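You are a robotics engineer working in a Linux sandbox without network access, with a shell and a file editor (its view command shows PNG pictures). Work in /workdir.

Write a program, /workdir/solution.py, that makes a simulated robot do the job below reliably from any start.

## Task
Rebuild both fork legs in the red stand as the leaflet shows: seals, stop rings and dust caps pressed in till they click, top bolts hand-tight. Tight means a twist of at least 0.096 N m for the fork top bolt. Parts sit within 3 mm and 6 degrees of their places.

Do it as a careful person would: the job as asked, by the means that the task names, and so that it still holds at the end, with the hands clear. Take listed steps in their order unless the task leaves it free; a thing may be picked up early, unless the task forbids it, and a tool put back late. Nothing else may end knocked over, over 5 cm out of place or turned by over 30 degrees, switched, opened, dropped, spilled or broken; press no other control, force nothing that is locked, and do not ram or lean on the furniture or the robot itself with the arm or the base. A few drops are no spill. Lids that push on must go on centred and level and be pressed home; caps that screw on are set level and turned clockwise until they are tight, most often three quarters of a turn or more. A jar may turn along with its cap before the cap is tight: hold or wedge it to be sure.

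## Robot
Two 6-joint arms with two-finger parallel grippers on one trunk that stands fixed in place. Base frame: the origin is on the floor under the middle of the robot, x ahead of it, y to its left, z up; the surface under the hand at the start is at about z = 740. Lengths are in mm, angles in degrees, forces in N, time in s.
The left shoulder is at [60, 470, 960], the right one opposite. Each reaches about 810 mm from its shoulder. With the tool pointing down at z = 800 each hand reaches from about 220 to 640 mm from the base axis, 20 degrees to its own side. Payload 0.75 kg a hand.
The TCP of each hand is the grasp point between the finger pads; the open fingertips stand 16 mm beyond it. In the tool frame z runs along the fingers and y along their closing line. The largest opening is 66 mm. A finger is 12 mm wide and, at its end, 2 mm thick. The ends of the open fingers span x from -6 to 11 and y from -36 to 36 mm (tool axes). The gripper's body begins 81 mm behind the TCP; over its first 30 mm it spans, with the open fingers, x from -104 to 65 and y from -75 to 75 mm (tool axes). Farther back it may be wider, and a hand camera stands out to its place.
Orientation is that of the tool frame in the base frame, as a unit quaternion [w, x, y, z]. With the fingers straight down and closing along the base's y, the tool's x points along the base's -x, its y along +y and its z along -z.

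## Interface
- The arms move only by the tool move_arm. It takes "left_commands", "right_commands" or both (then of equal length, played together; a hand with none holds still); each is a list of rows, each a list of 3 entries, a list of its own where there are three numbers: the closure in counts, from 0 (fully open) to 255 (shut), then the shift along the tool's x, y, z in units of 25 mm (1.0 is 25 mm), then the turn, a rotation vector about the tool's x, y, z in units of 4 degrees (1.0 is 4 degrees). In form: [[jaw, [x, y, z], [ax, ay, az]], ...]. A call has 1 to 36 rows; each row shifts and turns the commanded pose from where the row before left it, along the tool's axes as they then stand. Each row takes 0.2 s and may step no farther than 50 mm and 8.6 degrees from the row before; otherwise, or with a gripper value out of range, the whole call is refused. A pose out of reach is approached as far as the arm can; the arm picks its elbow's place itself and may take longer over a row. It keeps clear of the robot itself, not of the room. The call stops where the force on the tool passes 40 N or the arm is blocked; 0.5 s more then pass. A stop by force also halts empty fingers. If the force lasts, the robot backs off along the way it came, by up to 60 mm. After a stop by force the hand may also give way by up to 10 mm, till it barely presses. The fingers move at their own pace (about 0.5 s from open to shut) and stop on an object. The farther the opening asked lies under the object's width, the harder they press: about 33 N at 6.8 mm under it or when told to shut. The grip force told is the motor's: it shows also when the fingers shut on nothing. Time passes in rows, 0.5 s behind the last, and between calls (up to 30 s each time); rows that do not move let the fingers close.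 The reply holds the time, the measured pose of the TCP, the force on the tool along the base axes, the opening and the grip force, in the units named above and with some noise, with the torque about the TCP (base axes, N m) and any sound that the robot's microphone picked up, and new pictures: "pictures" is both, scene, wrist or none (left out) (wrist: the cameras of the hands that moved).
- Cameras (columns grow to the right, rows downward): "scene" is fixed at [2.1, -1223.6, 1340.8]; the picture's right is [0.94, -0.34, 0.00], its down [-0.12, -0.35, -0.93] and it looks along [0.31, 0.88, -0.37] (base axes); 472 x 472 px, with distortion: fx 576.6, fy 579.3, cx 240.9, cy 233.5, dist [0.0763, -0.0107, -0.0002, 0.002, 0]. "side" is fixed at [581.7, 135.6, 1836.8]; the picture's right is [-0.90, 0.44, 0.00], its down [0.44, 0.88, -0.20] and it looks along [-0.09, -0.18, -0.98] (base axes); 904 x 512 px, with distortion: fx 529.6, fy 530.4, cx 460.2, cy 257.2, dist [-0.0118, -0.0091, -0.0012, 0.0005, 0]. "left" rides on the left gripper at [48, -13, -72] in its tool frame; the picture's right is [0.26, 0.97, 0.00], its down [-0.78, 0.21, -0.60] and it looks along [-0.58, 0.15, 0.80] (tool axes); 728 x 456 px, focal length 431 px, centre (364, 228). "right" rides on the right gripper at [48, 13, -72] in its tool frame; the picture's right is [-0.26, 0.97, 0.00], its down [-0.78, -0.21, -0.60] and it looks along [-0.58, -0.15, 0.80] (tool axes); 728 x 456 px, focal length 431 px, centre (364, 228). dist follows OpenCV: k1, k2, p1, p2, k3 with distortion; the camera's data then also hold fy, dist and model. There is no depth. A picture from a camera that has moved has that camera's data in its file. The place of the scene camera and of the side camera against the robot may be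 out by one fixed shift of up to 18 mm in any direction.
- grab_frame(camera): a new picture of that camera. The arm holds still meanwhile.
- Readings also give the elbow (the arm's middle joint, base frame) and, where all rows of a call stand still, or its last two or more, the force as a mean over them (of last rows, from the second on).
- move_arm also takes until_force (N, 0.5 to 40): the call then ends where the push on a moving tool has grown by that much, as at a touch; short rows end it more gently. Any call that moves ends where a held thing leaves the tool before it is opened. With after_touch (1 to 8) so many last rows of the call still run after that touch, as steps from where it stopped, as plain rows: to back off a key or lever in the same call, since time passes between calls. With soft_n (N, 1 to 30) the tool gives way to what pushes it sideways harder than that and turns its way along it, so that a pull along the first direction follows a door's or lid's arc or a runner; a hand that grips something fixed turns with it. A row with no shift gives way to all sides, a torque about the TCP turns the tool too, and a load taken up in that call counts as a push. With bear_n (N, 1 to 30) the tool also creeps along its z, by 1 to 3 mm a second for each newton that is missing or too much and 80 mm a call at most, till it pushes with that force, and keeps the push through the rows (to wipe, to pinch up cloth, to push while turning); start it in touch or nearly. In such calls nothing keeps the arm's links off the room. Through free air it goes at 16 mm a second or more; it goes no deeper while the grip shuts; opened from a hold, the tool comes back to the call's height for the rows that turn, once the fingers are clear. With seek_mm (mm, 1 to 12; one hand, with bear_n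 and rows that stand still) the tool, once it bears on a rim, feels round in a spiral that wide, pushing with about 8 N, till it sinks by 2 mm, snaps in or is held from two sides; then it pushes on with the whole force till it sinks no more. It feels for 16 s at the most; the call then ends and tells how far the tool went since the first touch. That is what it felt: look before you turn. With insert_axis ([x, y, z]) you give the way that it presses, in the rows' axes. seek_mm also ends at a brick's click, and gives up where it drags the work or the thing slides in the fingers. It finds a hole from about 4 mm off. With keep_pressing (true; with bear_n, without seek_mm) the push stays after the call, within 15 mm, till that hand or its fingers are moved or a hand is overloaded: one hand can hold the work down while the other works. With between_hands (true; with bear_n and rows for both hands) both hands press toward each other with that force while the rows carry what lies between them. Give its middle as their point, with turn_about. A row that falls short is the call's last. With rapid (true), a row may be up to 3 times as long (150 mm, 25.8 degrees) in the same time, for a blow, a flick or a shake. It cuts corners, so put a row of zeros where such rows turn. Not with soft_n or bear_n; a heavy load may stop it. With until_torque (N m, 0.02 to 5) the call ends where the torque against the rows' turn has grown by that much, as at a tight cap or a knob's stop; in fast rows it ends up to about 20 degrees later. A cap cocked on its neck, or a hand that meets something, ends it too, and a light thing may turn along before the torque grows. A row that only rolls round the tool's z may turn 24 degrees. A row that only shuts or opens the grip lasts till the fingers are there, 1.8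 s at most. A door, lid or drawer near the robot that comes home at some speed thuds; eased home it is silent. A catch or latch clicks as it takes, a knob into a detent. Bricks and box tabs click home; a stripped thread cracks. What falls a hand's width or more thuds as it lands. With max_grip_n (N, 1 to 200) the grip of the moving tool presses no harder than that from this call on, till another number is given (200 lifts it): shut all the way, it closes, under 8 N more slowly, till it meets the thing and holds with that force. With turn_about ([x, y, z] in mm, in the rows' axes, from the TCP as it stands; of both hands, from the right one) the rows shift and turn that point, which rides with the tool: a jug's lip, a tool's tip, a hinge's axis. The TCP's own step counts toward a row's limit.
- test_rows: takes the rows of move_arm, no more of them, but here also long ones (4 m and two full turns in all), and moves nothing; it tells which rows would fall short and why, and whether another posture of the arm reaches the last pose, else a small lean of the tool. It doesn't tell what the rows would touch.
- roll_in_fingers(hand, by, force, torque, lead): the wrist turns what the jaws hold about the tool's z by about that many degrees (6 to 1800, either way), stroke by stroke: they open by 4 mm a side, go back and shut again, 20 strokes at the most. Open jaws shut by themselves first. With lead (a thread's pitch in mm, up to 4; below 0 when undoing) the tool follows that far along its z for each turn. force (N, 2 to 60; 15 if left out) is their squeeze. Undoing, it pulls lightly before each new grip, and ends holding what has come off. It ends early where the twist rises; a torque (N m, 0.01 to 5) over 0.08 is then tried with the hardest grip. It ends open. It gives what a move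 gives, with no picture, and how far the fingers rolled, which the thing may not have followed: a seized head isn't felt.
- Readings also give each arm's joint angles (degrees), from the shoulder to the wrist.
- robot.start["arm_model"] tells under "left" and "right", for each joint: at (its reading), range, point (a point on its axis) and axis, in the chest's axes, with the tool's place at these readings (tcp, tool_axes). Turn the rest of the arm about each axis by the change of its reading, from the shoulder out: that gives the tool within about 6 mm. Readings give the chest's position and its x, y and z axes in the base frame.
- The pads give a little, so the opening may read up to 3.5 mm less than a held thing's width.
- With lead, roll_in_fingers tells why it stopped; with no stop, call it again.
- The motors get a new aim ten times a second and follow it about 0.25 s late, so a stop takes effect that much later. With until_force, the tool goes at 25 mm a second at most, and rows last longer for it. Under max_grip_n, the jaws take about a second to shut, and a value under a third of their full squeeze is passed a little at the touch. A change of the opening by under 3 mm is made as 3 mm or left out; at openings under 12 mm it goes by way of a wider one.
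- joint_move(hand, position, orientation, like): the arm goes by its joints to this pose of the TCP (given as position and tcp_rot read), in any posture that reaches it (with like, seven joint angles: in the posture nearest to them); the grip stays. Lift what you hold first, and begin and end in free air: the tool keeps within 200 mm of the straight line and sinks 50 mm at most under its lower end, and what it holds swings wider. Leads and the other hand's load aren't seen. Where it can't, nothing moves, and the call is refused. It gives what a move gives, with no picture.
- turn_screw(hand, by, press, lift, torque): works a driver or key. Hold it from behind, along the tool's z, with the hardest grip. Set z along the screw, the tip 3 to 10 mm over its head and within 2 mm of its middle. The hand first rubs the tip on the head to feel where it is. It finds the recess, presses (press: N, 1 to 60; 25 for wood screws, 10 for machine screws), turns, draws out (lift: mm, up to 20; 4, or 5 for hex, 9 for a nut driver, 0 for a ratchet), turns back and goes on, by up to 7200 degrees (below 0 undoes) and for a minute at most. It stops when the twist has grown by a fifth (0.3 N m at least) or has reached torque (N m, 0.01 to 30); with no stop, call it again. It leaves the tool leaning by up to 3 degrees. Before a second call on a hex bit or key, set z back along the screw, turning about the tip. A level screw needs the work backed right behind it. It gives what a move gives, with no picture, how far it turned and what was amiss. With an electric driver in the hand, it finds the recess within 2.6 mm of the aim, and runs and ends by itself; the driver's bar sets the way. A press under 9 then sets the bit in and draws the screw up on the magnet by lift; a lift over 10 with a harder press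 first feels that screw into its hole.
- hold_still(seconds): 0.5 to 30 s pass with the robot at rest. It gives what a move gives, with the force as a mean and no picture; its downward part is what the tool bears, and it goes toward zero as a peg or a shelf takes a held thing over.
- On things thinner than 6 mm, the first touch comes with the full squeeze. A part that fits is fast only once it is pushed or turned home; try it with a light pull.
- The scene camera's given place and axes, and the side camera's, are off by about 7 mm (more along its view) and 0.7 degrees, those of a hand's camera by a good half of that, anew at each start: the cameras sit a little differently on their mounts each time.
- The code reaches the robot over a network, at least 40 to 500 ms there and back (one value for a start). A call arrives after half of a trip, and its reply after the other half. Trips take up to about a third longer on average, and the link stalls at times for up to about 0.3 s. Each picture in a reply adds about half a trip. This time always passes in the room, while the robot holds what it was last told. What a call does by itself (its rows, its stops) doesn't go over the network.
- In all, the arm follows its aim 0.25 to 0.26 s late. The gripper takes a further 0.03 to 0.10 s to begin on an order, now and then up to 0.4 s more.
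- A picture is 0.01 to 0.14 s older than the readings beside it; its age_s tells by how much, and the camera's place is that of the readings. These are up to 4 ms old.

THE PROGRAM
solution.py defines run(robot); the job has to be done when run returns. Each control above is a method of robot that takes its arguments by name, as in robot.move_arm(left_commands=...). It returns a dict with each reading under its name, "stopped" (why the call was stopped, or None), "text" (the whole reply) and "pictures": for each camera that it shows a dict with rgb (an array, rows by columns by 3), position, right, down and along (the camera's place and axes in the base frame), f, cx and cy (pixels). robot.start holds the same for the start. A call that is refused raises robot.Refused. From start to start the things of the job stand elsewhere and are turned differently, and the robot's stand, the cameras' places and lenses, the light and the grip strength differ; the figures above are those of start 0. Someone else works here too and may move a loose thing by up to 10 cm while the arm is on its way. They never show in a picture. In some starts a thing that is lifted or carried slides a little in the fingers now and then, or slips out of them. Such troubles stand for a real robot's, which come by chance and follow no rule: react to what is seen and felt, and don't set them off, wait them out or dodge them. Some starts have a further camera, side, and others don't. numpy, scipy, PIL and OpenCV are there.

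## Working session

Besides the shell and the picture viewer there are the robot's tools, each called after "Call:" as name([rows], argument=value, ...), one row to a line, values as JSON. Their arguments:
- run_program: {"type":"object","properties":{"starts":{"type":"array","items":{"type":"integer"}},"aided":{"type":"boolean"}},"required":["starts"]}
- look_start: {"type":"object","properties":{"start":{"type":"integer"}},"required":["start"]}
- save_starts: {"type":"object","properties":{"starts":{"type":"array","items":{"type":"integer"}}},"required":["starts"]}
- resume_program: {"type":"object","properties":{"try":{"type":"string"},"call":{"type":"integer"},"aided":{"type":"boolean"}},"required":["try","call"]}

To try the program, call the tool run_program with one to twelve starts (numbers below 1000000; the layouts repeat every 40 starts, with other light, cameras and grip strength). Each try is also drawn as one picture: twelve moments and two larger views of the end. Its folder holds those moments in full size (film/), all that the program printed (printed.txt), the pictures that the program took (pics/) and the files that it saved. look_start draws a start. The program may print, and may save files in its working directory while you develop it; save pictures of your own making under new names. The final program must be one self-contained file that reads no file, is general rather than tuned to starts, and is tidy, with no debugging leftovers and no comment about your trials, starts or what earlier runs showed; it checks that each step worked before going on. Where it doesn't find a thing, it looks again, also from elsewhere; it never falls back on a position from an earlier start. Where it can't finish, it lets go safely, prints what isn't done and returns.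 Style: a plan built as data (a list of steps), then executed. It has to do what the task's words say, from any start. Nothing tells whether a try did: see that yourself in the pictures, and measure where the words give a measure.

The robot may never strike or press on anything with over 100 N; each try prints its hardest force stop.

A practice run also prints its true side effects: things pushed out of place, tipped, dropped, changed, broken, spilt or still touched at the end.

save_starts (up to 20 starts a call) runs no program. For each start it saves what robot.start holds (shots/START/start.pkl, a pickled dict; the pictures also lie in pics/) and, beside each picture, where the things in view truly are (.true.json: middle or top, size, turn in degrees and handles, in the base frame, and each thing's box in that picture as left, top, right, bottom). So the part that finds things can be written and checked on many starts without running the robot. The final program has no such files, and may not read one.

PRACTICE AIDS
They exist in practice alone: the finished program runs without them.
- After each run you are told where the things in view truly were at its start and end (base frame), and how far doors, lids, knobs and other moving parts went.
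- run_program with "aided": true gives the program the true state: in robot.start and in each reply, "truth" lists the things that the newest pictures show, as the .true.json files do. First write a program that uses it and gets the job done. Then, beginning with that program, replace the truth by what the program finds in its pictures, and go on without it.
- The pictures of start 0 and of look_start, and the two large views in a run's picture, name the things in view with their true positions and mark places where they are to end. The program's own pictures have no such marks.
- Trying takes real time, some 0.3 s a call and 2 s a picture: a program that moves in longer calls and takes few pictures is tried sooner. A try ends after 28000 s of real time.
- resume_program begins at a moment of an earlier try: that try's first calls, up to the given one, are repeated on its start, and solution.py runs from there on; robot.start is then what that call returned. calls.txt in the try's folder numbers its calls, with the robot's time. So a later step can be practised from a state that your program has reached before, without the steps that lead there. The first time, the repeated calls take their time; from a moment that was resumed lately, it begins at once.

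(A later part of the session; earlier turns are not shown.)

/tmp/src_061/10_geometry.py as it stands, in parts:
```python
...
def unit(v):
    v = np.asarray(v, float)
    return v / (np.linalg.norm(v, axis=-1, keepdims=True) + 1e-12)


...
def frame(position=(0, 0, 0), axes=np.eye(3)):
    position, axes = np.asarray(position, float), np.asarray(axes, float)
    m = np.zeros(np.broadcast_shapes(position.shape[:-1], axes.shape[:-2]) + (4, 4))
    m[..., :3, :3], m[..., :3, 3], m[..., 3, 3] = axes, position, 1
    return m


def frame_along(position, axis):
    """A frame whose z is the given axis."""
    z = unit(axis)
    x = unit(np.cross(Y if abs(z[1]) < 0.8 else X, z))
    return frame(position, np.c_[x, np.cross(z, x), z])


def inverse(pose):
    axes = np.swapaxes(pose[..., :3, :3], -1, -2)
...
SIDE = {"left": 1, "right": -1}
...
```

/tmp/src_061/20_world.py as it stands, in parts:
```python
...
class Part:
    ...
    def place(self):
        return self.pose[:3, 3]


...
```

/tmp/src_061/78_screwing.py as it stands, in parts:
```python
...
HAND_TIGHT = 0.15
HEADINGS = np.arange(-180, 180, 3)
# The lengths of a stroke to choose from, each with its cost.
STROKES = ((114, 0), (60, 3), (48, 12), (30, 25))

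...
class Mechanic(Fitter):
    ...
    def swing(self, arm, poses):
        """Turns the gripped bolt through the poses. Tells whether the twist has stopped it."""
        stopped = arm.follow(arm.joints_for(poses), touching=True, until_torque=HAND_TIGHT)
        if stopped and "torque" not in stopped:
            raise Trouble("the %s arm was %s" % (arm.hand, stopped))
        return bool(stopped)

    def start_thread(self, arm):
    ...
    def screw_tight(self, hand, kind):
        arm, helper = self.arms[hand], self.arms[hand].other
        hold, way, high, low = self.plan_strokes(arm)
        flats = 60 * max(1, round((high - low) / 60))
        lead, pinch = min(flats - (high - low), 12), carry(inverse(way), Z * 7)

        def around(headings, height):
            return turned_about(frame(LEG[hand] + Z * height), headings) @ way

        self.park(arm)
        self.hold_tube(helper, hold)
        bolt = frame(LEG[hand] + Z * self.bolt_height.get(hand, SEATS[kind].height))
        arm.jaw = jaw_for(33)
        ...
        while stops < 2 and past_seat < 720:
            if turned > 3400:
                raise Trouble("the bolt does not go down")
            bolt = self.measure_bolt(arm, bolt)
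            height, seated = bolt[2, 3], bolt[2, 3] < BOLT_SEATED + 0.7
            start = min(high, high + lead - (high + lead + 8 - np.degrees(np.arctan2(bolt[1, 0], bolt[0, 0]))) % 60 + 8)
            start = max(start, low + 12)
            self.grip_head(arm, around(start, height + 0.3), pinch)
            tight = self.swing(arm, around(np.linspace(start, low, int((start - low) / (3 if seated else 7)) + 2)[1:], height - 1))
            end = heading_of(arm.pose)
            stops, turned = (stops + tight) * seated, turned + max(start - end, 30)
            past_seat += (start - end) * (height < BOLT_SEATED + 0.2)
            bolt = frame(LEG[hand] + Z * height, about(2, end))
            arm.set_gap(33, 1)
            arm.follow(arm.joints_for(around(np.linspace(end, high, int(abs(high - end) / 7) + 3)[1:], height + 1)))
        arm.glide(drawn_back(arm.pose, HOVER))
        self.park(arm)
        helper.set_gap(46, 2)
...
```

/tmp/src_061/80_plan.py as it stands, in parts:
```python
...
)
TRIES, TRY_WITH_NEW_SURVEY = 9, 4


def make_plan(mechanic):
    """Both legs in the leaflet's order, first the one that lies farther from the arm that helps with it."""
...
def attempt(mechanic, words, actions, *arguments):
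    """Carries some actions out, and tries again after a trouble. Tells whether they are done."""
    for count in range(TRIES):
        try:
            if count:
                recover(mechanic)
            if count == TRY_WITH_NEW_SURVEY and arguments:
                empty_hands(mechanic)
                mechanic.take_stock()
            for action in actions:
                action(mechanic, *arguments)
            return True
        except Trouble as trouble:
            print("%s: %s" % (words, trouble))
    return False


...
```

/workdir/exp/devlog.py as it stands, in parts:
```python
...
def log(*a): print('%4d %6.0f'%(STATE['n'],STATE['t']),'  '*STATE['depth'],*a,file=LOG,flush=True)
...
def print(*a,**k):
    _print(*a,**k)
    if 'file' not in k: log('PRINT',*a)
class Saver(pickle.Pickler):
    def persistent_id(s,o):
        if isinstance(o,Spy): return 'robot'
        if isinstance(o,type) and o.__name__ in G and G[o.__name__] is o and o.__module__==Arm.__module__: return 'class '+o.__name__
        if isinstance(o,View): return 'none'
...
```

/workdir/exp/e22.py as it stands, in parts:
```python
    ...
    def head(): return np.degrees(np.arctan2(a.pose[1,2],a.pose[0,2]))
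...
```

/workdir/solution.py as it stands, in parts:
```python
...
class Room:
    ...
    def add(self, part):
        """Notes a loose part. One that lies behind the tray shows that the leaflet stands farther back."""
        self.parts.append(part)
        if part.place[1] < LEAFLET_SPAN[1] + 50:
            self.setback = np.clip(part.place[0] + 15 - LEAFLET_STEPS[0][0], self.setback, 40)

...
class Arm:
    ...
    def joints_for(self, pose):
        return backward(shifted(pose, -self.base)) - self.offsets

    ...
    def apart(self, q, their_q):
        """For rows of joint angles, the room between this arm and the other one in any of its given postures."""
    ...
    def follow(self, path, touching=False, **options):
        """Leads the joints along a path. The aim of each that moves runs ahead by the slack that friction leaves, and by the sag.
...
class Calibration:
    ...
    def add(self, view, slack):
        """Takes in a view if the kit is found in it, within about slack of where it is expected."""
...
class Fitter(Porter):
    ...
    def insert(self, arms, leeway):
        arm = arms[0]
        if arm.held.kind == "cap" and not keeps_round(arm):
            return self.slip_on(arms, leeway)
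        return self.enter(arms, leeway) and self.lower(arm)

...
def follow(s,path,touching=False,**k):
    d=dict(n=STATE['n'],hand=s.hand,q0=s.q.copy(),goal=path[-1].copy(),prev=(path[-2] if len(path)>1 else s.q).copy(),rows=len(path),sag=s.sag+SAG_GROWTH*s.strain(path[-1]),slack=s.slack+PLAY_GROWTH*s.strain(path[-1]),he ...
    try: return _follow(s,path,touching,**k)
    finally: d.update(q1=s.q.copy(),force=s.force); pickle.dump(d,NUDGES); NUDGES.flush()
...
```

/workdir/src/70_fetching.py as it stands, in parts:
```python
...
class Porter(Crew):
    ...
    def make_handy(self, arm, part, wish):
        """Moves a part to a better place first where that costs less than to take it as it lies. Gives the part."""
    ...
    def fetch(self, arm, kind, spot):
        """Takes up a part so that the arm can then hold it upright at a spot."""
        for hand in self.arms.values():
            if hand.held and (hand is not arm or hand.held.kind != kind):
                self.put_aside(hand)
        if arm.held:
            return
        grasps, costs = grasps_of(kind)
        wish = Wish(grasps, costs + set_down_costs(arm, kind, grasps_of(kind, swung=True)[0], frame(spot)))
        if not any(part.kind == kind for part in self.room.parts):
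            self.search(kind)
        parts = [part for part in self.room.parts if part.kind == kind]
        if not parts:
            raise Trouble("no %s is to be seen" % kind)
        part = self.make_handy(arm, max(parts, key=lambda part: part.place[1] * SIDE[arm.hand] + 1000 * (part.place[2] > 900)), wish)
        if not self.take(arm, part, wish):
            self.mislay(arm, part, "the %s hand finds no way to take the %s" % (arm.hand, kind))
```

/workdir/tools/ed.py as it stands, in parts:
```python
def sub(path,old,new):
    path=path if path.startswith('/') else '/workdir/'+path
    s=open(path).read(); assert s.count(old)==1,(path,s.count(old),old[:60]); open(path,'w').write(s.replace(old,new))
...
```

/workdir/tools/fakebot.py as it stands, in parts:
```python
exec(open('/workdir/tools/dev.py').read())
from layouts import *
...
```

```bash
cd /workdir && python3 - <<'E'
import sys; sys.path.insert(0,'tools')
from ed import *
f='src/78_screwing.py'
sub(f,'''# The lengths of a stroke to choose from, each with its cost.
STROKES = ((114, 0), (60, 3), (48, 12), (30, 25))''','''# The lengths of a stroke to choose from, each with its cost. A stroke has to get well past a corner of the head.
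STROKES = ((114, 0), (60, 3), (48, 12), (42, 24), (39, 40))''')
sub(f,'min(flats - (high - low), 12)','min(flats - (high - low), 18)')
sub(f,'''        """Turns the gripped bolt through the poses. Tells whether the twist has stopped it."""
        stopped = arm.follow(arm.joints_for(poses), touching=True, until_torque=HAND_TIGHT)
''','''        """Turns the gripped bolt through the poses. Tells whether the twist has stopped it, or has prised the fingers apart."""
        gap = arm.gap
        stopped = arm.follow(arm.joints_for(poses), touching=True, until_torque=HAND_TIGHT)
''')
sub(f,'        return bool(stopped)\n','        return bool(stopped) or arm.gap > gap + 1.2\n')
E
python3 tools/build.py && python3 -m pyflakes solution.py 2>&1 | head; awk 'length>130{print FILENAME":"FNR": "length}' src/*.py; cat src/40_vision.py src/50_calibration.py src/55_looking.py
```

```text
python3.13: No module named pyflakes
src/70_fetching.py:303: 133
src/78_screwing.py:133: 131
# ---------------------------------------------------------------------------------------------------- pictures

NOMINAL_MOUNT = {
    hand: frame([48.3, -12.7 * s, -72.6], Rotation.from_matrix(
        [[0.256 * s, -0.7757, -0.5768], [0.9667, 0.2054 * s, 0.1529 * s], [0, -0.5967, 0.8024]]).as_matrix())
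    for hand, s in SIDE.items()}
FINGER_HULL = ConvexHull(
    [[-1.3, -0.1, 15.8], [8.5, -0.1, 15.8], [8.5, 2.2, 15.8], [-1.3, 2.2, 15.8], [-17.8, 4.5, -30], [15.7, 3.5, -20],
     [15.7, 17.7, -20], [-15, 21, -30]] + [[x, y, z] for x, z in ((-27, -52), (24, -42), (28, -52)) for y in (4, 27)]
).equations
HAND_HULL = ConvexHull([[x, y, z] for x, w, z in ((-30, 75, -60), (30, 75, -60), (-115, 22, -95), (65, 30, -72),
                                                 (-115, 22, -120), (65, 30, -120), (-35, 35, -230), (35, 35, -230))
                        for y in (-w, w)]).equations


def crosses(hull, eye, points, margin):
    """Whether the line from the eye to each point passes through a convex body, grown by a margin."""
    start = hull[:, :3] @ eye + hull[:, 3] - margin
    rate = (points - eye) @ hull[:, :3].T
    with np.errstate(divide="ignore", invalid="ignore"):
        t = -start / rate
    return np.where(rate < 0, t, 0).max(1, initial=0) < np.where(rate >= 0, t, 1).min(1, initial=1)


class View:
    """One picture of a hand camera, with the posture of both arms at that moment."""

    def __init__(self, arm, picture):
        self.arm, self.q, self.gap = arm, arm.q.copy(), arm.gap
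        self.other_q, self.other_gap = arm.other.q.copy(), arm.other.gap
        self.rgb, self.focal = picture["rgb"], picture["f"]
        self.middle = np.array([picture["cx"], picture["cy"]], float) - 0.5
        self.image = packed(cv2.GaussianBlur(np.sqrt(self.rgb / np.float32(256)), (0, 0), 0.7), np.uint16)
        self.camera, self.mask, self.paints = arm.pose @ arm.mount, None, None

    @property
    def tool(self):
        return self.camera @ inverse(self.arm.mount)

    def move(self, by):
        """Corrects the camera's place, and that of its arm with it."""
        self.camera, self.arm.base = shifted(self.camera, by), self.arm.base + by

    def pixels(self, seen):
        """Pixels of points that are given in the camera's frame."""
        return self.middle + self.focal * seen[..., :2] / np.maximum(seen[..., 2:], 1.0)

    def project(self, points):
        return self.pixels(carry(inverse(self.camera), points))

    def rays(self, pixels):
        flat = (np.atleast_2d(pixels) - self.middle) / self.focal
        return unit(np.c_[flat, np.ones(len(flat))] @ self.camera[:3, :3].T)

    def in_frame(self, points, border=5):
        seen = carry(inverse(self.camera), points)
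        uv = self.pixels(seen)
        return (seen[:, 2] > 12) & np.all(uv > border, 1) & np.all(uv < np.array(self.rgb.shape[1::-1]) - border, 1)

    def shows(self, points, bodies=(), margin=0.8, border=5):
        """Which points are in the picture and hidden neither by a hand nor by one of the bodies (shape, pose)."""
        clear, eye = self.in_frame(points, border), self.camera[:3, 3]
        for tool, gap, own in ((self.tool, self.gap, True), (self.arm.other.pose_at(self.other_q), self.other_gap, False)):
            local, origin = carry(inverse(tool), points[clear]), carry(inverse(tool), eye)
            hidden = np.zeros(len(local), bool) if own else crosses(HAND_HULL, origin, local, 3)
            for mirror in ([1, 1, 1], [1, -1, 1]):
                hidden |= crosses(FINGER_HULL, origin * mirror - Y * gap / 2, local * mirror - Y * gap / 2, margin)
            clear[clear] = ~hidden
        for shape, pose in bodies:
            clear[clear] = ~shape.hides(carry(inverse(pose), eye), carry(inverse(pose), points[clear]))
        return clear

    def open_mask(self):
        """White where the picture looks past both hands, else black."""
        if self.mask is None:
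            rows, columns = self.rgb.shape[:2]
            pixels = np.stack(np.meshgrid(np.arange(3.5, columns, 8), np.arange(3.5, rows, 8)), -1)
            clear = self.shows(self.camera[:3, 3] + 600 * self.rays(pixels.reshape(-1, 2)), margin=2, border=0)
            self.mask = np.kron(clear.reshape(pixels.shape[:2]), np.full((8, 8), 255)).astype(np.uint8)
        return self.mask


def packed(image, whole_type):
    return np.rint(image * np.iinfo(whole_type).max).astype(whole_type)


def sample(image, pixels):
    """An image's values at some pixels; those of a packed image run from 0 to 1."""
    flat = np.asarray(pixels, np.float32).reshape(-1, 2)
    rows = max(1, -(-len(flat) // 4096))
    padded = np.resize(flat, (rows * 4096, 2)).reshape(rows, 4096, 2) if rows > 1 else flat[None]
    values = cv2.remap(image, padded, None, cv2.INTER_LINEAR, borderMode=cv2.BORDER_REPLICATE)
    values = values / np.float32(np.iinfo(image.dtype).max if image.dtype.kind == "u" else 1)
    return values.reshape((-1,) + image.shape[2:])[:len(flat)].reshape(np.shape(pixels)[:-1] + image.shape[2:])


# ---------------------------------------------------------------------------------------------------- fitting edges

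EDGE_STEP = 0.5
FAINT_EDGE = 0.3


class Edges:
    """Edge points of a model in one view. place(x) gives the model's frame in the camera's for parameters x.

    The outline of a dark coil is closed by taking the darkest colour over one pitch.
    """

    def __init__(self, view, points, tangents, place, pitch=0.0):
        self.view, self.points, self.tangents, self.place, self.pitch = view, points, tangents, place, pitch

    def measure(self, x, reach):
        """Normal shift of each point per parameter, and the edge strength along its normal."""
        view, pose = self.view, self.place(x)
        uv = view.pixels(carry(pose, self.points))
        step = 100 * (view.pixels(carry(pose, self.points + 0.01 * self.tangents)) - uv)
        along = unit(step)
        normal = along[:, ::-1] * [1, -1]
        nudged = np.array([self.place(x + 0.01 * e) for e in np.eye(len(x))])
        rates = 100 * ((view.pixels(carry(nudged, self.points)) - uv) * normal).sum(-1).T
        offsets = np.arange(-reach - 1, reach + 1.1, EDGE_STEP)
        line = uv[:, None] + offsets[:, None] * normal[:, None]
        if self.pitch:
            step = step * self.pitch * np.abs(self.tangents[:, 2:])
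            colours = np.min([sample(view.image, line + k * step[:, None]) for k in np.linspace(-0.55, 0.55, 12)], 0)
        else:
            colours = np.mean([sample(view.image, line + k * along[:, None]) for k in (-1.2, 0, 1.2)], 0)
        return rates, 16 * norm(colours[:, 4:] - colours[:, :-4])


def edge_peaks(strength):
    """Where along each normal the strength has a peak, in steps, and how trustworthy that peak is."""
    before, here, after = np.roll(strength, 1, 1), strength, np.roll(strength, -1, 1)
    peak = (here >= before) & (here > after) & (here > FAINT_EDGE)
    peak[:, [0, -1]] = False
    place = np.arange(strength.shape[1]) + 0.5 * (before - after) / np.minimum(before - 2 * here + after, -1e-6)
    return place, peak * here / (here + 1.0)


def search_edges(rates, trust, centre, spread, random):
    """The change of the parameters that lays most model points on edges, by a narrowing random search."""
    picked = np.linspace(0, len(rates) - 1, min(len(rates), 300)).astype(int)
    rates, trust, middle = rates[picked].astype(np.float32), trust[picked].astype(np.float32), trust.shape[1] // 2
    rows = np.arange(len(rates)) * trust.shape[1]
    stiffness = (rates * spread).T @ (rates * spread) / len(rates)
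    trials = np.vstack([np.zeros(len(spread)), centre + spread * random.normal(size=(3000, len(spread)))])
    width = np.sqrt(np.trace(stiffness))
    for keep in (60, 30, 12, 4, 1):
        width = max(width / 2.2, 0.8)
        steps = np.arange(-int(3 * width / EDGE_STEP), int(3 * width / EDGE_STEP) + 1)
        table = np.max([np.roll(trust, k, 1) * np.exp(-0.5 * (k * EDGE_STEP / width) ** 2) for k in steps], 0)
        table[:, [0, -1]] = 0
        index = np.clip(np.rint(trials.astype(np.float32) @ rates.T / EDGE_STEP).astype(int) + middle, 0, 2 * middle)
        score = table.ravel()[index + rows].mean(1) - 0.004 * (((trials - centre) / spread) ** 2).sum(1)
        best = trials[np.argsort(-score)[:keep]]
        scatter = np.linalg.cholesky(np.linalg.inv(stiffness * 4 / width ** 2 + 4 * np.eye(len(spread))))
        trials = np.vstack([best, np.repeat(best, 1200 // keep, 0)
                            + spread * (random.normal(size=(1200 // keep * keep, len(spread))) @ scatter.T)])
    return best[0]


def fit_edges(model, spread, reaches=(12, 4, 2), start=None):
    """Fits parameters (0 give or take spread) so that the edges of model(x) meet those in the pictures.

    Gives the parameters, the share of model points that met an edge, and their number.
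    """
    spread, random = np.asarray(spread, float), np.random.default_rng(0)
    x = np.zeros(len(spread)) if start is None else np.array(start, float)
    for reach in reaches:
        measured = [edges.measure(x, reach) for edges in model(x) if len(edges.points)]
        if sum(len(rates) for rates, _ in measured) < 12:
            return x, 0.0, 0
        rates = np.vstack([m[0] for m in measured])
        place, trust = edge_peaks(np.vstack([m[1] for m in measured]))
        place = (place - place.shape[1] // 2) * EDGE_STEP
        change = search_edges(rates, trust, -x, spread, random) if reach > 4 else np.zeros(len(x))
        for window in (min(reach / 2, 1.8), 1.0, 0.7, 0.7):
            apart = place - (rates @ change)[:, None]
            weight = trust / (1 + (apart / window) ** 2) ** 2
            pick = (np.arange(len(rates)), weight.argmax(1))
            w = weight[pick] * min(1.0, 300 / len(rates)) ** 0.5 / 0.5
            change = np.linalg.solve((rates.T * w) @ rates + np.diag(spread ** -2.0),
                                     rates.T @ (w * place[pick]) - x / spread ** 2)
        x = x + change
    met = (trust[pick] > 0) & (np.abs(apart[pick]) < 1.0)
    return x, met.mean(), int(met.sum())


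def nudge(x):
    return frame(x[:3], turn(x[3:6]))


def body_edges(view, shape, pose, others, place, stretch=np.eye(3)):
    """The edges of a body at a pose that the view shows, but for those right before the lens."""
    eye = carry(inverse(pose), view.camera[:3, 3])
    points, tangents = shape.edges(eye)
    points = points @ stretch
    clear = view.shows(carry(pose, points), others) & (norm(points - eye) > 50)
    return Edges(view, points[clear], tangents[clear], place, shape.pitch)


def fit_body(views, shape, pose, spread, pivot=None, others=(), reaches=(12, 4, 2), stretch=np.eye(3)):
    """Refines a body's pose. It may shift and turn by about spread along the axes of the pivot frame."""
    pivot = frame(pose[:3, 3]) if pivot is None else pivot
    local = inverse(pivot) @ pose

    def model(x):
        for view in views:
            ahead = inverse(view.camera) @ pivot
            yield body_edges(view, shape, pivot @ nudge(x) @ local, others,
                             lambda y, ahead=ahead: ahead @ nudge(y) @ local, stretch)

    x, share, count = fit_edges(model, spread, reaches)
    return pivot @ nudge(x) @ local, share, count


def anchor(view, shape, pose, others=(), slack=1.3):
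    """Corrects a view's place, by about slack, from a body whose pose is known. Tells whether that body was seen."""
    found, share, count = fit_body([view], shape, pose, [slack, slack, 0.9, 0.01, 0.01, 0.01], others=others,
                                   reaches=(12, 4, 2) if slack < 2 else (36, 12, 4, 2))
    seen = share > (0.4 if slack < 2 else 0.55) and count > 20
    if seen:
        view.move(pose[:3, 3] - found[:3, 3])
    return seen


def fit_together(views, known, shape, pose, spread, pivot, stretch=np.eye(3)):
    """Refines the places of all views and the pose of a body at once, against a known body (shape, pose)."""
    local, firsts = inverse(pivot) @ pose, [view.camera for view in views]

    def model(x):
        body = pivot @ nudge(x) @ local
        for k, view in enumerate(views):
            def ahead(y, k=k):
                return inverse(shifted(firsts[k], y[6 + 3 * k:9 + 3 * k]))

            view.camera = inverse(ahead(x))
            yield body_edges(view, shape, body, [known], lambda y, ahead=ahead: ahead(y) @ pivot @ nudge(y) @ local, stretch)
            yield body_edges(view, *known, [(shape, body)], lambda y, ahead=ahead: ahead(y) @ known[1])

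    x, _, _ = fit_edges(model, np.r_[spread, np.full(3 * len(views), 0.7)], (3, 2))
    for k, view in enumerate(views):
        view.camera = firsts[k]
        view.move(x[6 + 3 * k:9 + 3 * k])
    return pivot @ nudge(x) @ local
# ---------------------------------------------------------------------------------------------------- finding the kit

# Joint offsets, the shoulder's place against the kit, and the shift and turn of the camera's mount.
CALIBRATION_SPREAD = np.array([1.2] * 6 + [300, 300, 2] + [3] * 3 + [1] * 3)
KIT_BLOCKS = [((290.4, -379, TABLE), (599.6, 379, TRAY)), ((290.4, 378.8, 767.9), (599.6, 389.6, 767.9)),
              ((290.4, -389.6, 767.9), (599.6, -378.8, 767.9)), ((400.1, -99.8, 751.5), (529.9, 99.8, 760.8))]
LABEL = ((403.4, -35.4, 761.5), (414.8, 35.4, 761.5))
FINGER_LINES = (((-1.27, -0.07, 15.84), (-17.77, 4.56, -30)), ((-1.27, -0.07, 15.84), (8.49, -0.07, 15.84)),
                ((8.49, 2.14, 15.84), (15.7, 17.74, -20)))
LEGS = [(SHAPES["leg"], frame(LEG[hand])) for hand in HANDS]
STAND = [(Shape((0, 761, 0), (24, 761, 0), (24, 925, 0), (0, 925, 0)), frame([465, y, 0])) for y in (-60, -20, 20, 60)]


def block_edges(low, high, eye, spacing):
    """The edges of a block's top, and those at its foot that face the eye."""
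    corners = np.array([[low[0], low[1], 0], [high[0], low[1], 0], [high[0], high[1], 0], [low[0], high[1], 0]])
    pieces = []
    for a, b in zip(corners, np.roll(corners, -1, 0)):
        facing = np.cross(unit(b - a), Z) @ unit(eye - a - Z * low[2]) > 0.15 and high[2] > low[2]
        pieces += [line_points(a + Z * z, b + Z * z, spacing) for z in (high[2], low[2])[:1 + facing] if norm(b - a) > 11]
    return joined(pieces)


def kit_edges(view):
    """Edge points of the tray, the stand and what the tray keeps in its holders, as far as the view shows them."""
    eye = view.camera[:3, 3]
    points, tangents = joined([block_edges(*block, eye, 6) for block in KIT_BLOCKS] + [block_edges(*LABEL, eye, 3)])
    open_air = (np.abs(points[:, 1]) != 379) | (points[:, 2] > 760)
    pieces = [(points[open_air], tangents[open_air])]
    bodies = [(home.shape, home.pose) for home in view.arm.room.homes if home.kind in ("washer", "tube")]
    for shape, pose in bodies + LEGS:
        if view.in_frame(carry(pose, shape.profile[:, 1:2] * Z), -60).any():
            points, tangents = shape.edges(carry(inverse(pose), eye))
            step = 1 + (shape is not SHAPES["leg"])
            pieces.append((carry(pose, points[::step]), tangents[::step] @ pose[:3, :3].T))
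    points, tangents = joined(pieces)
    clear = view.shows(points, STAND + LEGS, 2) & (norm(points - eye) < 650)
    return points[clear], tangents[clear]


def finger_edges(view):
    pieces = [line_points((np.array(a) + Y * view.gap / 2) * mirror, (np.array(b) + Y * view.gap / 2) * mirror, 2.5)
              for a, b in FINGER_LINES for mirror in ([1, 1, 1], [1, -1, 1])]
    points, tangents = joined(pieces)
    clear = view.in_frame(carry(view.tool, points))
    return points[clear], tangents[clear]


def floor_picture(view, image, low, high, cell, height):
    """An image of the view laid out at a height over tray and table: the points, the values there and where it is seen."""
    grid = np.stack(np.meshgrid(np.arange(low[0], high[0], cell), np.arange(low[1], high[1], cell), indexing="ij"), -1)
    points = np.dstack([grid, floor_at(grid) + height])
    pixels = view.project(points.reshape(-1, 3)).reshape(points.shape[:2] + (2,))
    ahead = (points - view.camera[:3, 3]) @ view.camera[:3, 2] > 20
    seen = ahead & (sample(np.pad(view.open_mask()[1:-1, 1:-1], 1), pixels) > 0.99)
    return points, sample(image, pixels), seen


def match_colours(view, slack):
    """Shifts and turns a view till the green tray, the red plate and the wood round them lie where they belong."""
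    rgb = cv2.blur(view.rgb.astype(np.float32), (5, 5))
    redness = np.clip((rgb[..., 0] - rgb[..., 1]) / (rgb.sum(2) + 60), -0.05, 0.22)
    cell, low, high = 4.0, np.array([254, -440]), np.array([626, 440])
    margin = cell * int(slack / cell)
    camera, best = view.camera, (-np.inf, view.camera)
    for angle in np.arange(-6, 6.1, 1.5):
        view.camera = frame(camera[:3, 3], about(2, angle) @ camera[:3, :3])
        points, values, seen = floor_picture(view, redness, low - margin, high + margin, cell, 4)
        kit = points[int(margin / cell):-int(margin / cell), int(margin / cell):-int(margin / cell)]
        on_tray = (np.abs(kit[..., 0] - 445) < 155) & (np.abs(kit[..., 1]) < 390)
        on_plate = (np.abs(kit[..., 0] - 465) < 65) & (np.abs(kit[..., 1]) < 100)
        expected = np.where(on_plate, 2.0, np.where(on_tray, -1.0, 1.0)).astype(np.float32)
        scores = cv2.matchTemplate(np.where(seen, values - 0.01, 0).astype(np.float32), expected, cv2.TM_CCORR)
        shift = np.array(np.unravel_index(scores.argmax(), scores.shape)) * cell - margin
        if scores.max() > best[0]:
            best = (scores.max(), shifted(view.camera, np.r_[-shift, 0]))
    view.camera = best[1]


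def place_view(view, spread, reaches):
    """Corrects a view's camera pose by the kit's edges. Gives the share and the number of edge points met."""
    first = view.camera
    distance = np.median(norm(kit_edges(view)[0] - first[:3, 3]).tolist() or [300])
    pivot = first @ frame(distance * unit([0, -0.2, 1]))
    ahead = inverse(first) @ pivot

    def model(x):
        view.camera = pivot @ inverse(nudge(x)) @ inverse(ahead)
        yield Edges(view, *kit_edges(view), lambda y: ahead @ nudge(y) @ inverse(pivot))

    x, share, count = fit_edges(model, spread, reaches)
    view.camera = pivot @ inverse(nudge(x)) @ inverse(ahead)
    return share, count


class Calibration:
    """Learns from views of the kit where an arm stands and by how much its readings and its camera are off."""

    def __init__(self, arm, kit):
        self.arm, self.trusted = arm, np.r_[np.zeros(6), -kit, np.zeros(6)]
        self.restart()

    def restart(self):
        """Drops all views and all corrections that have been made since the last full fit."""
        self.views, self.marks = [], []
        self.adopt(self.trusted)

    def mount(self, x):
        return NOMINAL_MOUNT[self.arm.hand] @ nudge(x[9:])

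    def camera(self, x, view):
        return shifted(forward(view.q + x[:6])[0], SHOULDER[self.arm.hand] + x[6:9]) @ self.mount(x)

    def adopt(self, x):
        self.x, self.arm.offsets, self.arm.mount = x, x[:6], self.mount(x)
        self.arm.base = SHOULDER[self.arm.hand] + x[6:9]
        for view in self.views:
            view.camera = self.camera(x, view)

    def add(self, view, slack):
        """Takes in a view if the kit is found in it, within about slack of where it is expected."""
        first = view.camera
        for by_colour in (False, True)[slack > 20:]:
            view.camera = first
            if by_colour:
                match_colours(view, max(slack, 40))
            share, count = place_view(view, [4, 4, 6, 2, 2, 1.2], (28, 12, 4, 2))
            if share > 0.45 and count > 60:
                break
        else:
            view.camera = first
            return False
        points = kit_edges(view)[0]
        points = points[np.linspace(0, len(points) - 1, 30).astype(int)]
        self.views.append(view)
        self.marks.append((points, view.project(points)))

        def misses(x):
            off = [v.pixels(carry(inverse(self.camera(x, v)), p)) - uv for v, (p, uv) in zip(self.views, self.marks)]
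            return np.r_[np.ravel(off) / 2, x / CALIBRATION_SPREAD]

        self.adopt(least_squares(misses, self.x, loss="soft_l1", x_scale=CALIBRATION_SPREAD).x)
        return True

    def refine(self):
        """Fits all that is unknown to the edges of the kit and of the fingers in all views at once. Tells whether they agree."""
        def model(x):
            self.adopt(x)
            for view in self.views:
                yield Edges(view, *kit_edges(view), lambda y, view=view: inverse(self.camera(y, view)))
                yield Edges(view, *finger_edges(view), lambda y: inverse(self.mount(y)))

        x, share, _ = fit_edges(model, CALIBRATION_SPREAD, (4, 4, 3, 2), self.x)
        self.adopt(x)
        if share > 0.5:
            self.trusted = x
        return share > 0.5
# ---------------------------------------------------------------------------------------------------- looking

PARKED = np.array([0.0, -25, 95, 0, 75, 0])
KIT_GUESS = np.array([60.0, -20, 0])
AIMING_PIXEL = np.array([0.0, -0.24, 1])
VIEW_AXES = leaning(*np.array(list(itertools.product(range(0, 360, 12), range(4, 100, 8), range(0, 360, 45)))).T)
# Near views that teach an arm its errors where it will work: (x, y, z) on its own side, distance, dip.
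NEAR_VIEWS = (((465, 60, 950), 140, 45), ((330, 135, 760), 170, 50), ((465, 60, 950), 230, 60),
              ((540, 110, 760), 200, 45), ((465, 60, 950), 170, 20))


def past_the_legs(eyes, points):
    """For each eye and point, whether the line between them clears both legs."""
    way = eyes[:, None] - points
    clear = np.ones(way.shape[:2], bool)
    for leg in LEG.values():
        reach = np.clip((RIM - points[:, 2]) / np.maximum(way[..., 2], 1), 0, 1)
        t = np.clip(((leg - points)[:, :2] * way[..., :2]).sum(-1) / ((way[..., :2] ** 2).sum(-1) + 1), 0, reach)
        clear &= norm((points + t[..., None] * way - leg)[..., :2]) > 42
    return clear


def open_floor(points):
    """Whether a part could lie at each point: on the table, neither in the stand nor under the leaflet."""
    x, y = points[..., 0], points[..., 1]
    return (x > TABLE_EDGE) & (y < 492) & ((np.abs(x - 455) > 60) | (np.abs(y) > 80)) & ((x < 645) | (y > -50) | (y < -700))


def floor_cells(low, high):
    """Places on the table where a part could lie, on a grid."""
    cells = np.stack(np.meshgrid(np.arange(low[0], high[0] + 1, 20), np.arange(low[1], high[1] + 1, 20), [755]), -1)
    cells = cells.reshape(-1, 3).astype(float)
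    return cells[open_floor(cells) & ((np.abs(cells[:, 0] - 465) > 55) | (np.abs(cells[:, 1]) > 100))]


class Crew:
    """Both arms with their cameras."""

    def __init__(self, robot):
        self.robot, self.room = robot, Room()
        self.arms = {hand: Arm(robot, hand, self.room) for hand in HANDS}
        self.calibrations, self.outlook, self.surveyed = {}, {}, set()
        for hand, other in zip(HANDS, HANDS[::-1]):
            self.arms[hand].other = self.arms[other]
            self.calibrations[hand] = Calibration(self.arms[hand], KIT_GUESS)
        self.room.put_robot(-KIT_GUESS)
        for hand, arm in self.arms.items():
            self.outlook[hand] = cv2.erode(View(arm, robot.start["pictures"][hand]).open_mask(), np.ones((61, 61)),
                                           borderValue=0)

    def look(self, *arms):
        reply = arms[0].send(pictures="wrist", **{arm.hand + "_commands": [[arm.jaw, [0] * 3, [0] * 3]] for arm in arms})
        return [View(arm, reply["pictures"][arm.hand]) for arm in arms]

    def unanchor(self, arm):
        """Forgets the corrections that held only for the place where the arm has worked last."""
        self.calibrations[arm.hand].restart()

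    def park(self, arm):
        self.unanchor(arm)
        if np.abs(arm.q - PARKED).max() > 8:
            arm.travel(PARKED)

    def covers(self, arm, cameras, points):
        """For each camera pose and point, whether a part there would be seen whole and near enough."""
        seen = carry(inverse(cameras), points)
        pixels = [364, 228] + 431 * seen[..., :2] / np.maximum(seen[..., 2:], 1)
        steep = unit(cameras[:, None, :3, 3] - points)[..., 2] > 0.6
        return ((sample(self.outlook[arm.hand], pixels) > 0.5) & steep & (norm(seen) < 460)
                & past_the_legs(cameras[:, :3, 3], points))

    def vantages(self, arm, target, distances, dip, judge=None, room=20.0):
        """A few postures, the best first, from which the arm's camera looks down on a target. judge(q, cameras) adds costs."""
        axes = VIEW_AXES @ arm.mount[:3, :3]
        sight, given = axes @ unit(AIMING_PIXEL), []
        for distance in distances:
            cameras = frame(target - distance * sight, axes)
            q = arm.joints_for(cameras @ inverse(arm.mount))
            cost = (0.3 * posture_cost(q) + ((np.degrees(np.arcsin(-sight[:, 2])) - dip) / 10) ** 2
                    + np.abs(q - arm.q).sum(1) / 400 + arm.dislike(q) + np.where(q[:, 2] < 48, np.inf, 0))
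            ways = np.argsort(cost)[:min(400, np.isfinite(cost).sum())]
            if judge and len(ways):
                ways = ways[np.argsort(cost[ways] + judge(q[ways], cameras[ways]))]
            for some in np.array_split(ways, 8):
                for posture in q[some[arm.clearance(q[some]) > room]] if len(some) else ():
                    if len(given) < 3 and all(np.abs(posture - other).max() > 25 for other in given):
                        given.append(posture)
                        yield posture

    def face(self, arm, *arguments, **options):
        """Takes the empty hand to a vantage. Tells whether there is one."""
        arm.jaw = 0
        return arm.travel_to_any(self.vantages(arm, *arguments, **options))

    def sameness(self, arm, q):
        """A cost for postures like those from which the arm has seen the kit already."""
        known = [view.q for view in self.calibrations[arm.hand].views] or [PARKED]
        return -np.minimum(np.abs(q[:, None] - np.array(known))[..., 3:].sum(-1).min(1) / 50, 2.5)

    def sweep(self, arm, cells, distance=320.0):
        """Gives one view after another till all the cells have been seen."""
        while len(cells) > 2:
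            crowd = (norm(cells[:, None] - cells) < 110).sum(1)
            target = cells[crowd.argmax()]
            if self.face(arm, target, [distance], 72, lambda q, cameras: self.sameness(arm, q)
                         - 9 * self.covers(arm, cameras, cells).sum(1) / crowd.max(), room=35):
                view, = self.look(arm)
                yield view
                cells = cells[~self.covers(arm, view.camera[None], cells)[0]]
            cells = cells[norm(cells - target) > 45]

    def find_kit(self, arm):
        """Looks from high up till the kit is found, and tells the other arm, too, where it stands."""
        calibration = self.calibrations[arm.hand]
        for x, y, dip in ((450, 60, 65), (400, 150, 60), (500, 0, 55), (400, -50, 55), (520, 180, 65)):
            if (self.face(arm, np.array([x, y * SIDE[arm.hand], 760]), [440], dip, room=55)
                    and calibration.add(self.look(arm)[0], 40 if self.surveyed else 160)):
                if arm.other.hand not in self.surveyed:
                    self.calibrations[arm.other.hand] = Calibration(arm.other, -calibration.x[6:9])
                self.room.put_robot(calibration.x[6:9])
                return
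        raise Trouble("the %s hand's camera does not find the tray" % arm.hand)

    def survey(self, arm):
        """Looks over the arm's half of the table and learns the arm's errors on the way. Gives the views."""
        calibration, side, views = self.calibrations[arm.hand], SIDE[arm.hand], []
        self.park(arm.other)
        self.unanchor(arm)
        self.find_kit(arm)
        for view in self.sweep(arm, floor_cells((260, -40), (660, 500)) * [1, side, 1]):
            views.append(view)
            calibration.add(view, 15)
        for target, distance, dip in NEAR_VIEWS:
            if self.face(arm, np.multiply(target, [1, side, 1]), [distance], dip, lambda q, _: self.sameness(arm, q), 30):
                calibration.add(self.look(arm)[0], 5)
        if len(calibration.views) < 5 or not calibration.refine():
            raise Trouble("the %s hand's views of the tray do not agree" % arm.hand)
        for view in views:
            view.camera = calibration.camera(calibration.x, view)
        arm.light = np.median([light for light in map(light_in, views) if light is not None] or [arm.light], 0)
        self.surveyed.add(arm.hand)
        return views
```

```bash
cd /workdir && sed -n 120,160p exp/devlog.py; python3 - <<'E'
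import ast,re
s=open('/workdir/solution.py').read(); t=ast.parse(s)
names=set()
for n in ast.walk(t):
    if isinstance(n,(ast.FunctionDef,ast.ClassDef)): names.add(n.name)
for n in t.body:
    if isinstance(n,ast.Assign):
        for x in ast.walk(n.targets[0]):
            if isinstance(x,ast.Name): names.add(x.id)
    if isinstance(n,(ast.Import,ast.ImportFrom)):
        for a in n.names: names.add(a.asname or a.name)
print([n for n in names if len(re.findall(r'\b'+n+r'\b',s))<2])
attrs={n.attr for n in ast.walk(t) if isinstance(n,ast.Attribute) and isinstance(n.ctx,ast.Store)}
print([a for a in attrs if not any(isinstance(n,ast.Attribute) and n.attr==a and isinstance(n.ctx,ast.Load) for n in ast.walk(t))])
for f in ast.walk(t):
    if isinstance(f,ast.FunctionDef):
        st={n.id for n in ast.walk(f) if isinstance(n,ast.Name) and isinstance(n.ctx,ast.Store)}|{a.arg for a in f.args.args}
        ld={n.id for n in ast.walk(f) if isinstance(n,ast.Name) and isinstance(n.ctx,ast.Load)}
        u=st-ld-{'_','self'}
        if u: print(f.name,u)
E
cat src/15_shapes.py | sed -n 1,101p
```

```text
    checkpoint(m,index)
    if index>LAST: raise Finished
    log('STEP',index,*step); r=_attempt(m,words,actions,*step); log('DONE' if r else 'FAILED',index,*step); return r
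def make_plan(m):
    plan=_make_plan(m); STATE['plan']=[(s.leg,s.kind) for s in plan]
    for h,c in m.calibrations.items(): log('calibration',h,c.x)
    log('parts',*[brief(p) for p in m.room.parts if p.kind not in HOLDERS],{k:m.missing(k) for k in STOCK if m.missing(k)}); return plan
_run=run
def run(robot):
    spy=Spy(robot)
    if robot.start.get('truth'):
        T=robot.start['truth']; T=T['things'] if isinstance(T,dict) else T
        for t in T:
            if t['name']=='chrome fork tube' and t['centre'][2]<775 and not RESUME: STATE['kit']=np.array(t['centre'])-[564,225 if t['centre'][1]>0 else -225,768]
    if RESUME:
        class Loader(pickle.Unpickler):
            def persistent_load(s,i): return spy if i=='robot' else None if i=='none' else G[i[6:]]
        m,st=Loader(open('/workdir/runs/%s/state%d.pkl'%(RESUME,FIRST),'rb')).load(); STATE.update(st)
        for c in m.calibrations.values(): c.views=[]
        G['Mechanic']=lambda r:m
    try: _run(spy)
    except Finished: pass
    except BaseException: log(traceback.format_exc()); raise
    log('END real %.0f cpu %.0f'%(time.time()-T0,time.process_time()))
['frame_along']
[]
# ---------------------------------------------------------------------------------------------------- turned shapes

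def line_points(a, b, spacing):
    a, b = np.asarray(a, float), np.asarray(b, float)
    count = max(2, int(norm(b - a) / spacing))
    return a + (b - a) * ((np.arange(count) + 0.5) / count)[:, None], np.tile(unit(b - a), (count, 1))


def joined(pieces):
    return np.vstack([p for p, _ in pieces]), np.vstack([t for _, t in pieces])


class Shape:
    """A body of revolution about z. Its profile lists (radius, height, whether that circle shows as an edge)."""
    CELL = 0.2
    round_up_to = np.inf

    def __init__(self, *profile, pitch=0.0):
        self.profile, self.pitch = np.array(profile, float), pitch
        self.radius, self.bottom, self.top = self.profile[:, 0].max(), self.profile[:, 1].min(), self.profile[:, 1].max()
        self.length = self.top - self.bottom
        self.spacing = max(1.2, self.length / 60)
        corners = np.rint((self.profile[:, :2] - [0, self.bottom]) / self.CELL).astype(np.int32) + [0, 4]
        solid = np.zeros((corners[:, 1].max() + 5, corners[:, 0].max() + 5), np.uint8)
        self.solid = cv2.erode(cv2.fillPoly(solid, [corners], 1), np.ones((5, 5), np.uint8)) > 0

    def hit(self, eye, points):
        """The height at which the line from the eye to each point meets the body first, or nan. All in the body's frame."""
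        way = eye - points
        square, mixed = (way[:, :2] ** 2).sum(1) + 1e-9, (way[:, :2] * points[:, :2]).sum(1)
        root = np.sqrt(np.maximum(mixed ** 2 - square * ((points[:, :2] ** 2).sum(1) - self.radius ** 2), 0))
        ends = np.sort((np.array([self.bottom, self.top]) - points[:, 2:]) / (way[:, 2:] + 1e-9), 1)
        enter = np.maximum(np.maximum((-mixed - root) / square, ends[:, 0]), 0)
        leave = np.minimum(np.minimum((root - mixed) / square, ends[:, 1]), 1)
        near = leave > enter
        t = enter[near, None] + (leave - enter)[near, None] * np.linspace(1, 0.01, 28) ** 1.5
        p = points[near, None] + t[..., None] * way[near, None]
        rows = np.clip(np.rint((p[..., 2] - self.bottom) / self.CELL).astype(int) + 4, 0, len(self.solid) - 1)
        columns = np.minimum(np.rint(norm(p[..., :2]) / self.CELL).astype(int), self.solid.shape[1] - 1)
        inside = self.solid[rows, columns]
        heights = np.full(len(points), np.nan)
        heights[near] = np.where(inside.any(1), p[np.arange(len(p)), inside.argmax(1), 2], np.nan)
        return heights

    def hides(self, eye, points):
        return np.isfinite(self.hit(eye, points))

    def edges(self, eye):
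        """Points and tangents of the circles and outlines that the body itself does not hide from the eye."""
        pieces = []
        for (r, z, shown), (next_r, next_z, _) in zip(self.profile, np.roll(self.profile, -1, 0)):
            if shown:
                points = circle(r, z, 64)
                pieces.append((points, np.cross(Z, points) / r))
            if next_z - z > 1.6 and r > 0 and z < self.round_up_to:
                cosine = (r + (next_r - r) / (next_z - z) * (eye[2] - z)) / (norm(eye[:2]) + 1e-9)
                for side in (-1, 1) if abs(cosine) < 0.97 else ():
                    out = about(2, side * np.degrees(np.arccos(cosine))) @ unit(eye * [1, 1, 0])
                    pieces.append(line_points(r * out + Z * z, next_r * out + Z * next_z, self.spacing))
        points, tangents = joined(pieces)
        clear = ~self.hides(eye, points)
        return points[clear], tangents[clear]


class HexHeaded(Shape):
    """A turned shape with a chamfered hexagon on top, turned so that fingers which close along y grip it best."""
    round_up_to, CORNER, CHAMFER, TOP_CORNER = 1.0, 11.2, 1.0, 10.3

    def edges(self, eye):
        foot, shoulder, top = [circle(radius, height, 12)[1::2] for radius, height in (
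            (self.CORNER, 1.5), (self.CORNER, self.top - self.CHAMFER), (self.TOP_CORNER, self.top))]
        facing = ((eye - foot) * (foot + np.roll(foot, -1, 0)) * [1, 1, 0]).sum(1) > 0
        lines = [(top[k - 1], top[k]) for k in range(6)] + [(shoulder[k - 1], shoulder[k]) for k in range(6)]
        lines += [(foot[k - 1], foot[k]) for k in range(6) if facing[k - 1]]
        lines += [(foot[k], shoulder[k]) for k in range(6) if facing[k] or facing[k - 1]]
        points, tangents = joined([line_points(a, b, self.spacing) for a, b in lines])
        clear = ~self.hides(eye, points)
        return joined([super().edges(eye), (points[clear], tangents[clear])])


SHAPES = {
    "leg": Shape((13.3, 900, 0), (19, 900, 0), (19, 918, 0), (24, 935, 1), (24, 960.2, 1), (23.3, 961, 0),
                 (20, 961, 1), (19, 959.5, 0), (19, 939.5, 0), (13.3, 939.5, 0)),
    "tube top": Shape((11.05, 1036, 0), (13, 1036, 0), (13, 1065.3, 1), (12.2, 1066, 0), (11.05, 1066, 1)),
    "capped leg": Shape((0, 918, 0), (19, 918, 0), (24, 935, 1), (24, 960.2, 1), (22.5, 962.5, 0), (22.5, 968.3, 1),
                        (16, 973.5, 1), (13, 973.5, 0), (13, 1030, 0), (0, 1030, 0)),
    "driver": Shape((0, -30, 0), (17.7, -30, 1), (17.7, 18, 0), (21, 18, 1), (21, 28.5, 1), (19.25, 30, 1), (0, 30, 0)),
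    "washer": Shape((13.9, -0.8, 0), (18, -0.8, 0), (18, 0.8, 1), (13.9, 0.8, 1)),
    "seal": Shape((13.4, -5, 1), (18.5, -5, 1), (18.5, 5, 1), (14.45, 5, 1), (13.4, 3, 0)),
    "ring": Shape((16.9, -0.6, 0), (17.95, -0.6, 0), (17.95, 0, 1), (16.9, 0, 1)),
    "tube": Shape((11, -130, 0), (12.2, -129.6, 1), (13, -128.8, 0), (13.05, -126.3, 1), (13.05, -111, 1), (13, -111, 0),
                  (13, 129.3, 1), (12.2, 130, 0), (11.05, 130, 1)),
    "cap": Shape((13.5, -8.5, 1), (17.6, -8.5, 1), (18.3, -7.5, 0), (18.3, -2.5, 0), (22.5, -2.5, 1), (22.5, 3.3, 1),
                 (16, 8.5, 1), (13.5, 8.5, 1)),
    "damper": Shape((0, -50, 0), (6.1, -50, 1), (6.1, 38, 0), (10.2, 38, 1), (10.3, 41.5, 1), (10.3, 46.5, 1),
                    (10, 50, 1), (0, 50, 0)),
    "spring": Shape((6.8, -59.4, 0), (8.5, -60, 1), (9, -59, 0), (9, 59.2, 1), (8.5, 60, 0), (6.8, 59.4, 1), pitch=7.5),
    "spacer": Shape((7.2, -13, 1), (10, -13, 1), (10, 13, 1), (7.1, 13, 1)),
    "bolt": HexHeaded((0, -12.5, 0), (9.6, -12.5, 1), (10.42, -11.7, 0), (10.42, -1.2, 0), (13, -1.2, 1), (13, 0.9, 1),
                      (12.3, 1.5, 0), (9.9, 1.5, 0), (9.9, 11.5, 0), (9.0, 12.5, 0), (0, 12.5, 0)),
}
```

```bash
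cd /workdir && python3 - <<'E'
import sys; sys.path.insert(0,'tools')
from ed import *
old='''def frame_along(position, axis):
    """A frame whose z is the given axis."""
    z = unit(axis)
    x = unit(np.cross(Y if abs(z[1]) < 0.8 else X, z))
    return frame(position, np.c_[x, np.cross(z, x), z])


'''
sub('src/10_geometry.py',old,''); open('tools/dev.py','a').write(old)
sub('src/70_fetching.py','''        part = self.make_handy(arm, max(parts, key=lambda part: part.place[1] * SIDE[arm.hand] + 1000 * (part.place[2] > 900)), wish)
''','''        part = max(parts, key=lambda part: (part.place[2] > 900, part.place[1] * SIDE[arm.hand]))
        part = self.make_handy(arm, part, wish)
''')
sub('src/78_screwing.py','''            tight = self.swing(arm, around(np.linspace(start, low, int((start - low) / (3 if seated else 7)) + 2)[1:], height - 1))
''','''            headings = np.linspace(start, low, int((start - low) / (3 if seated else 7)) + 2)[1:]
            tight = self.swing(arm, around(headings, height - 1))
''')
sub('src/80_plan.py','''TRIES, TRY_WITH_NEW_SURVEY = 9, 4
''','''TRIES, TRY_WITH_NEW_SURVEY = 9, 4
# A fit that breaks down on a poor picture is met like any other trouble.
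TROUBLES = (Trouble, ValueError, IndexError, cv2.error)
''')
sub('src/80_plan.py','        except Trouble as trouble:\n            print','        except TROUBLES as trouble:\n            print')
sub('exp/devlog.py',"    if 'file' not in k: log('PRINT',*a)\n","    if 'file' not in k:\n        log('PRINT',*a)\n        import sys\n        if sys.exc_info()[0] and not issubclass(sys.exc_info()[0],Trouble): log(traceback.format_exc())\n")
E
grep -n '\bX\b' src/*.py | head -5; awk 'length>130{print FILENAME":"FNR": "length}' src/*.py; cd tools; (OMP_NUM_THREADS=1 timeout 280 python3 dryrun.py 3 2>&1 | tail -8) & (OMP_NUM_THREADS=1 timeout 280 python3 dryrun.py 22 2>&1 | tail -8); wait
```

```text
src/10_geometry.py:20:X, Y, Z = np.eye(3)
22 [150 -50] sim 2597 calls 920 pics 304 cpu 92 strokes r tilt 61 roll False 63..3; relay seal to [270.0, 60.0, 745.0]; relay cap to [320.0, 200.0, 758.0]; strokes l tilt 67 roll False -15..-63
3 [0 0] sim 1936 calls 695 pics 280 cpu 111 l-bolt: the left hand finds no way to take the bolt; strokes r tilt 55 roll False 102..-12
```

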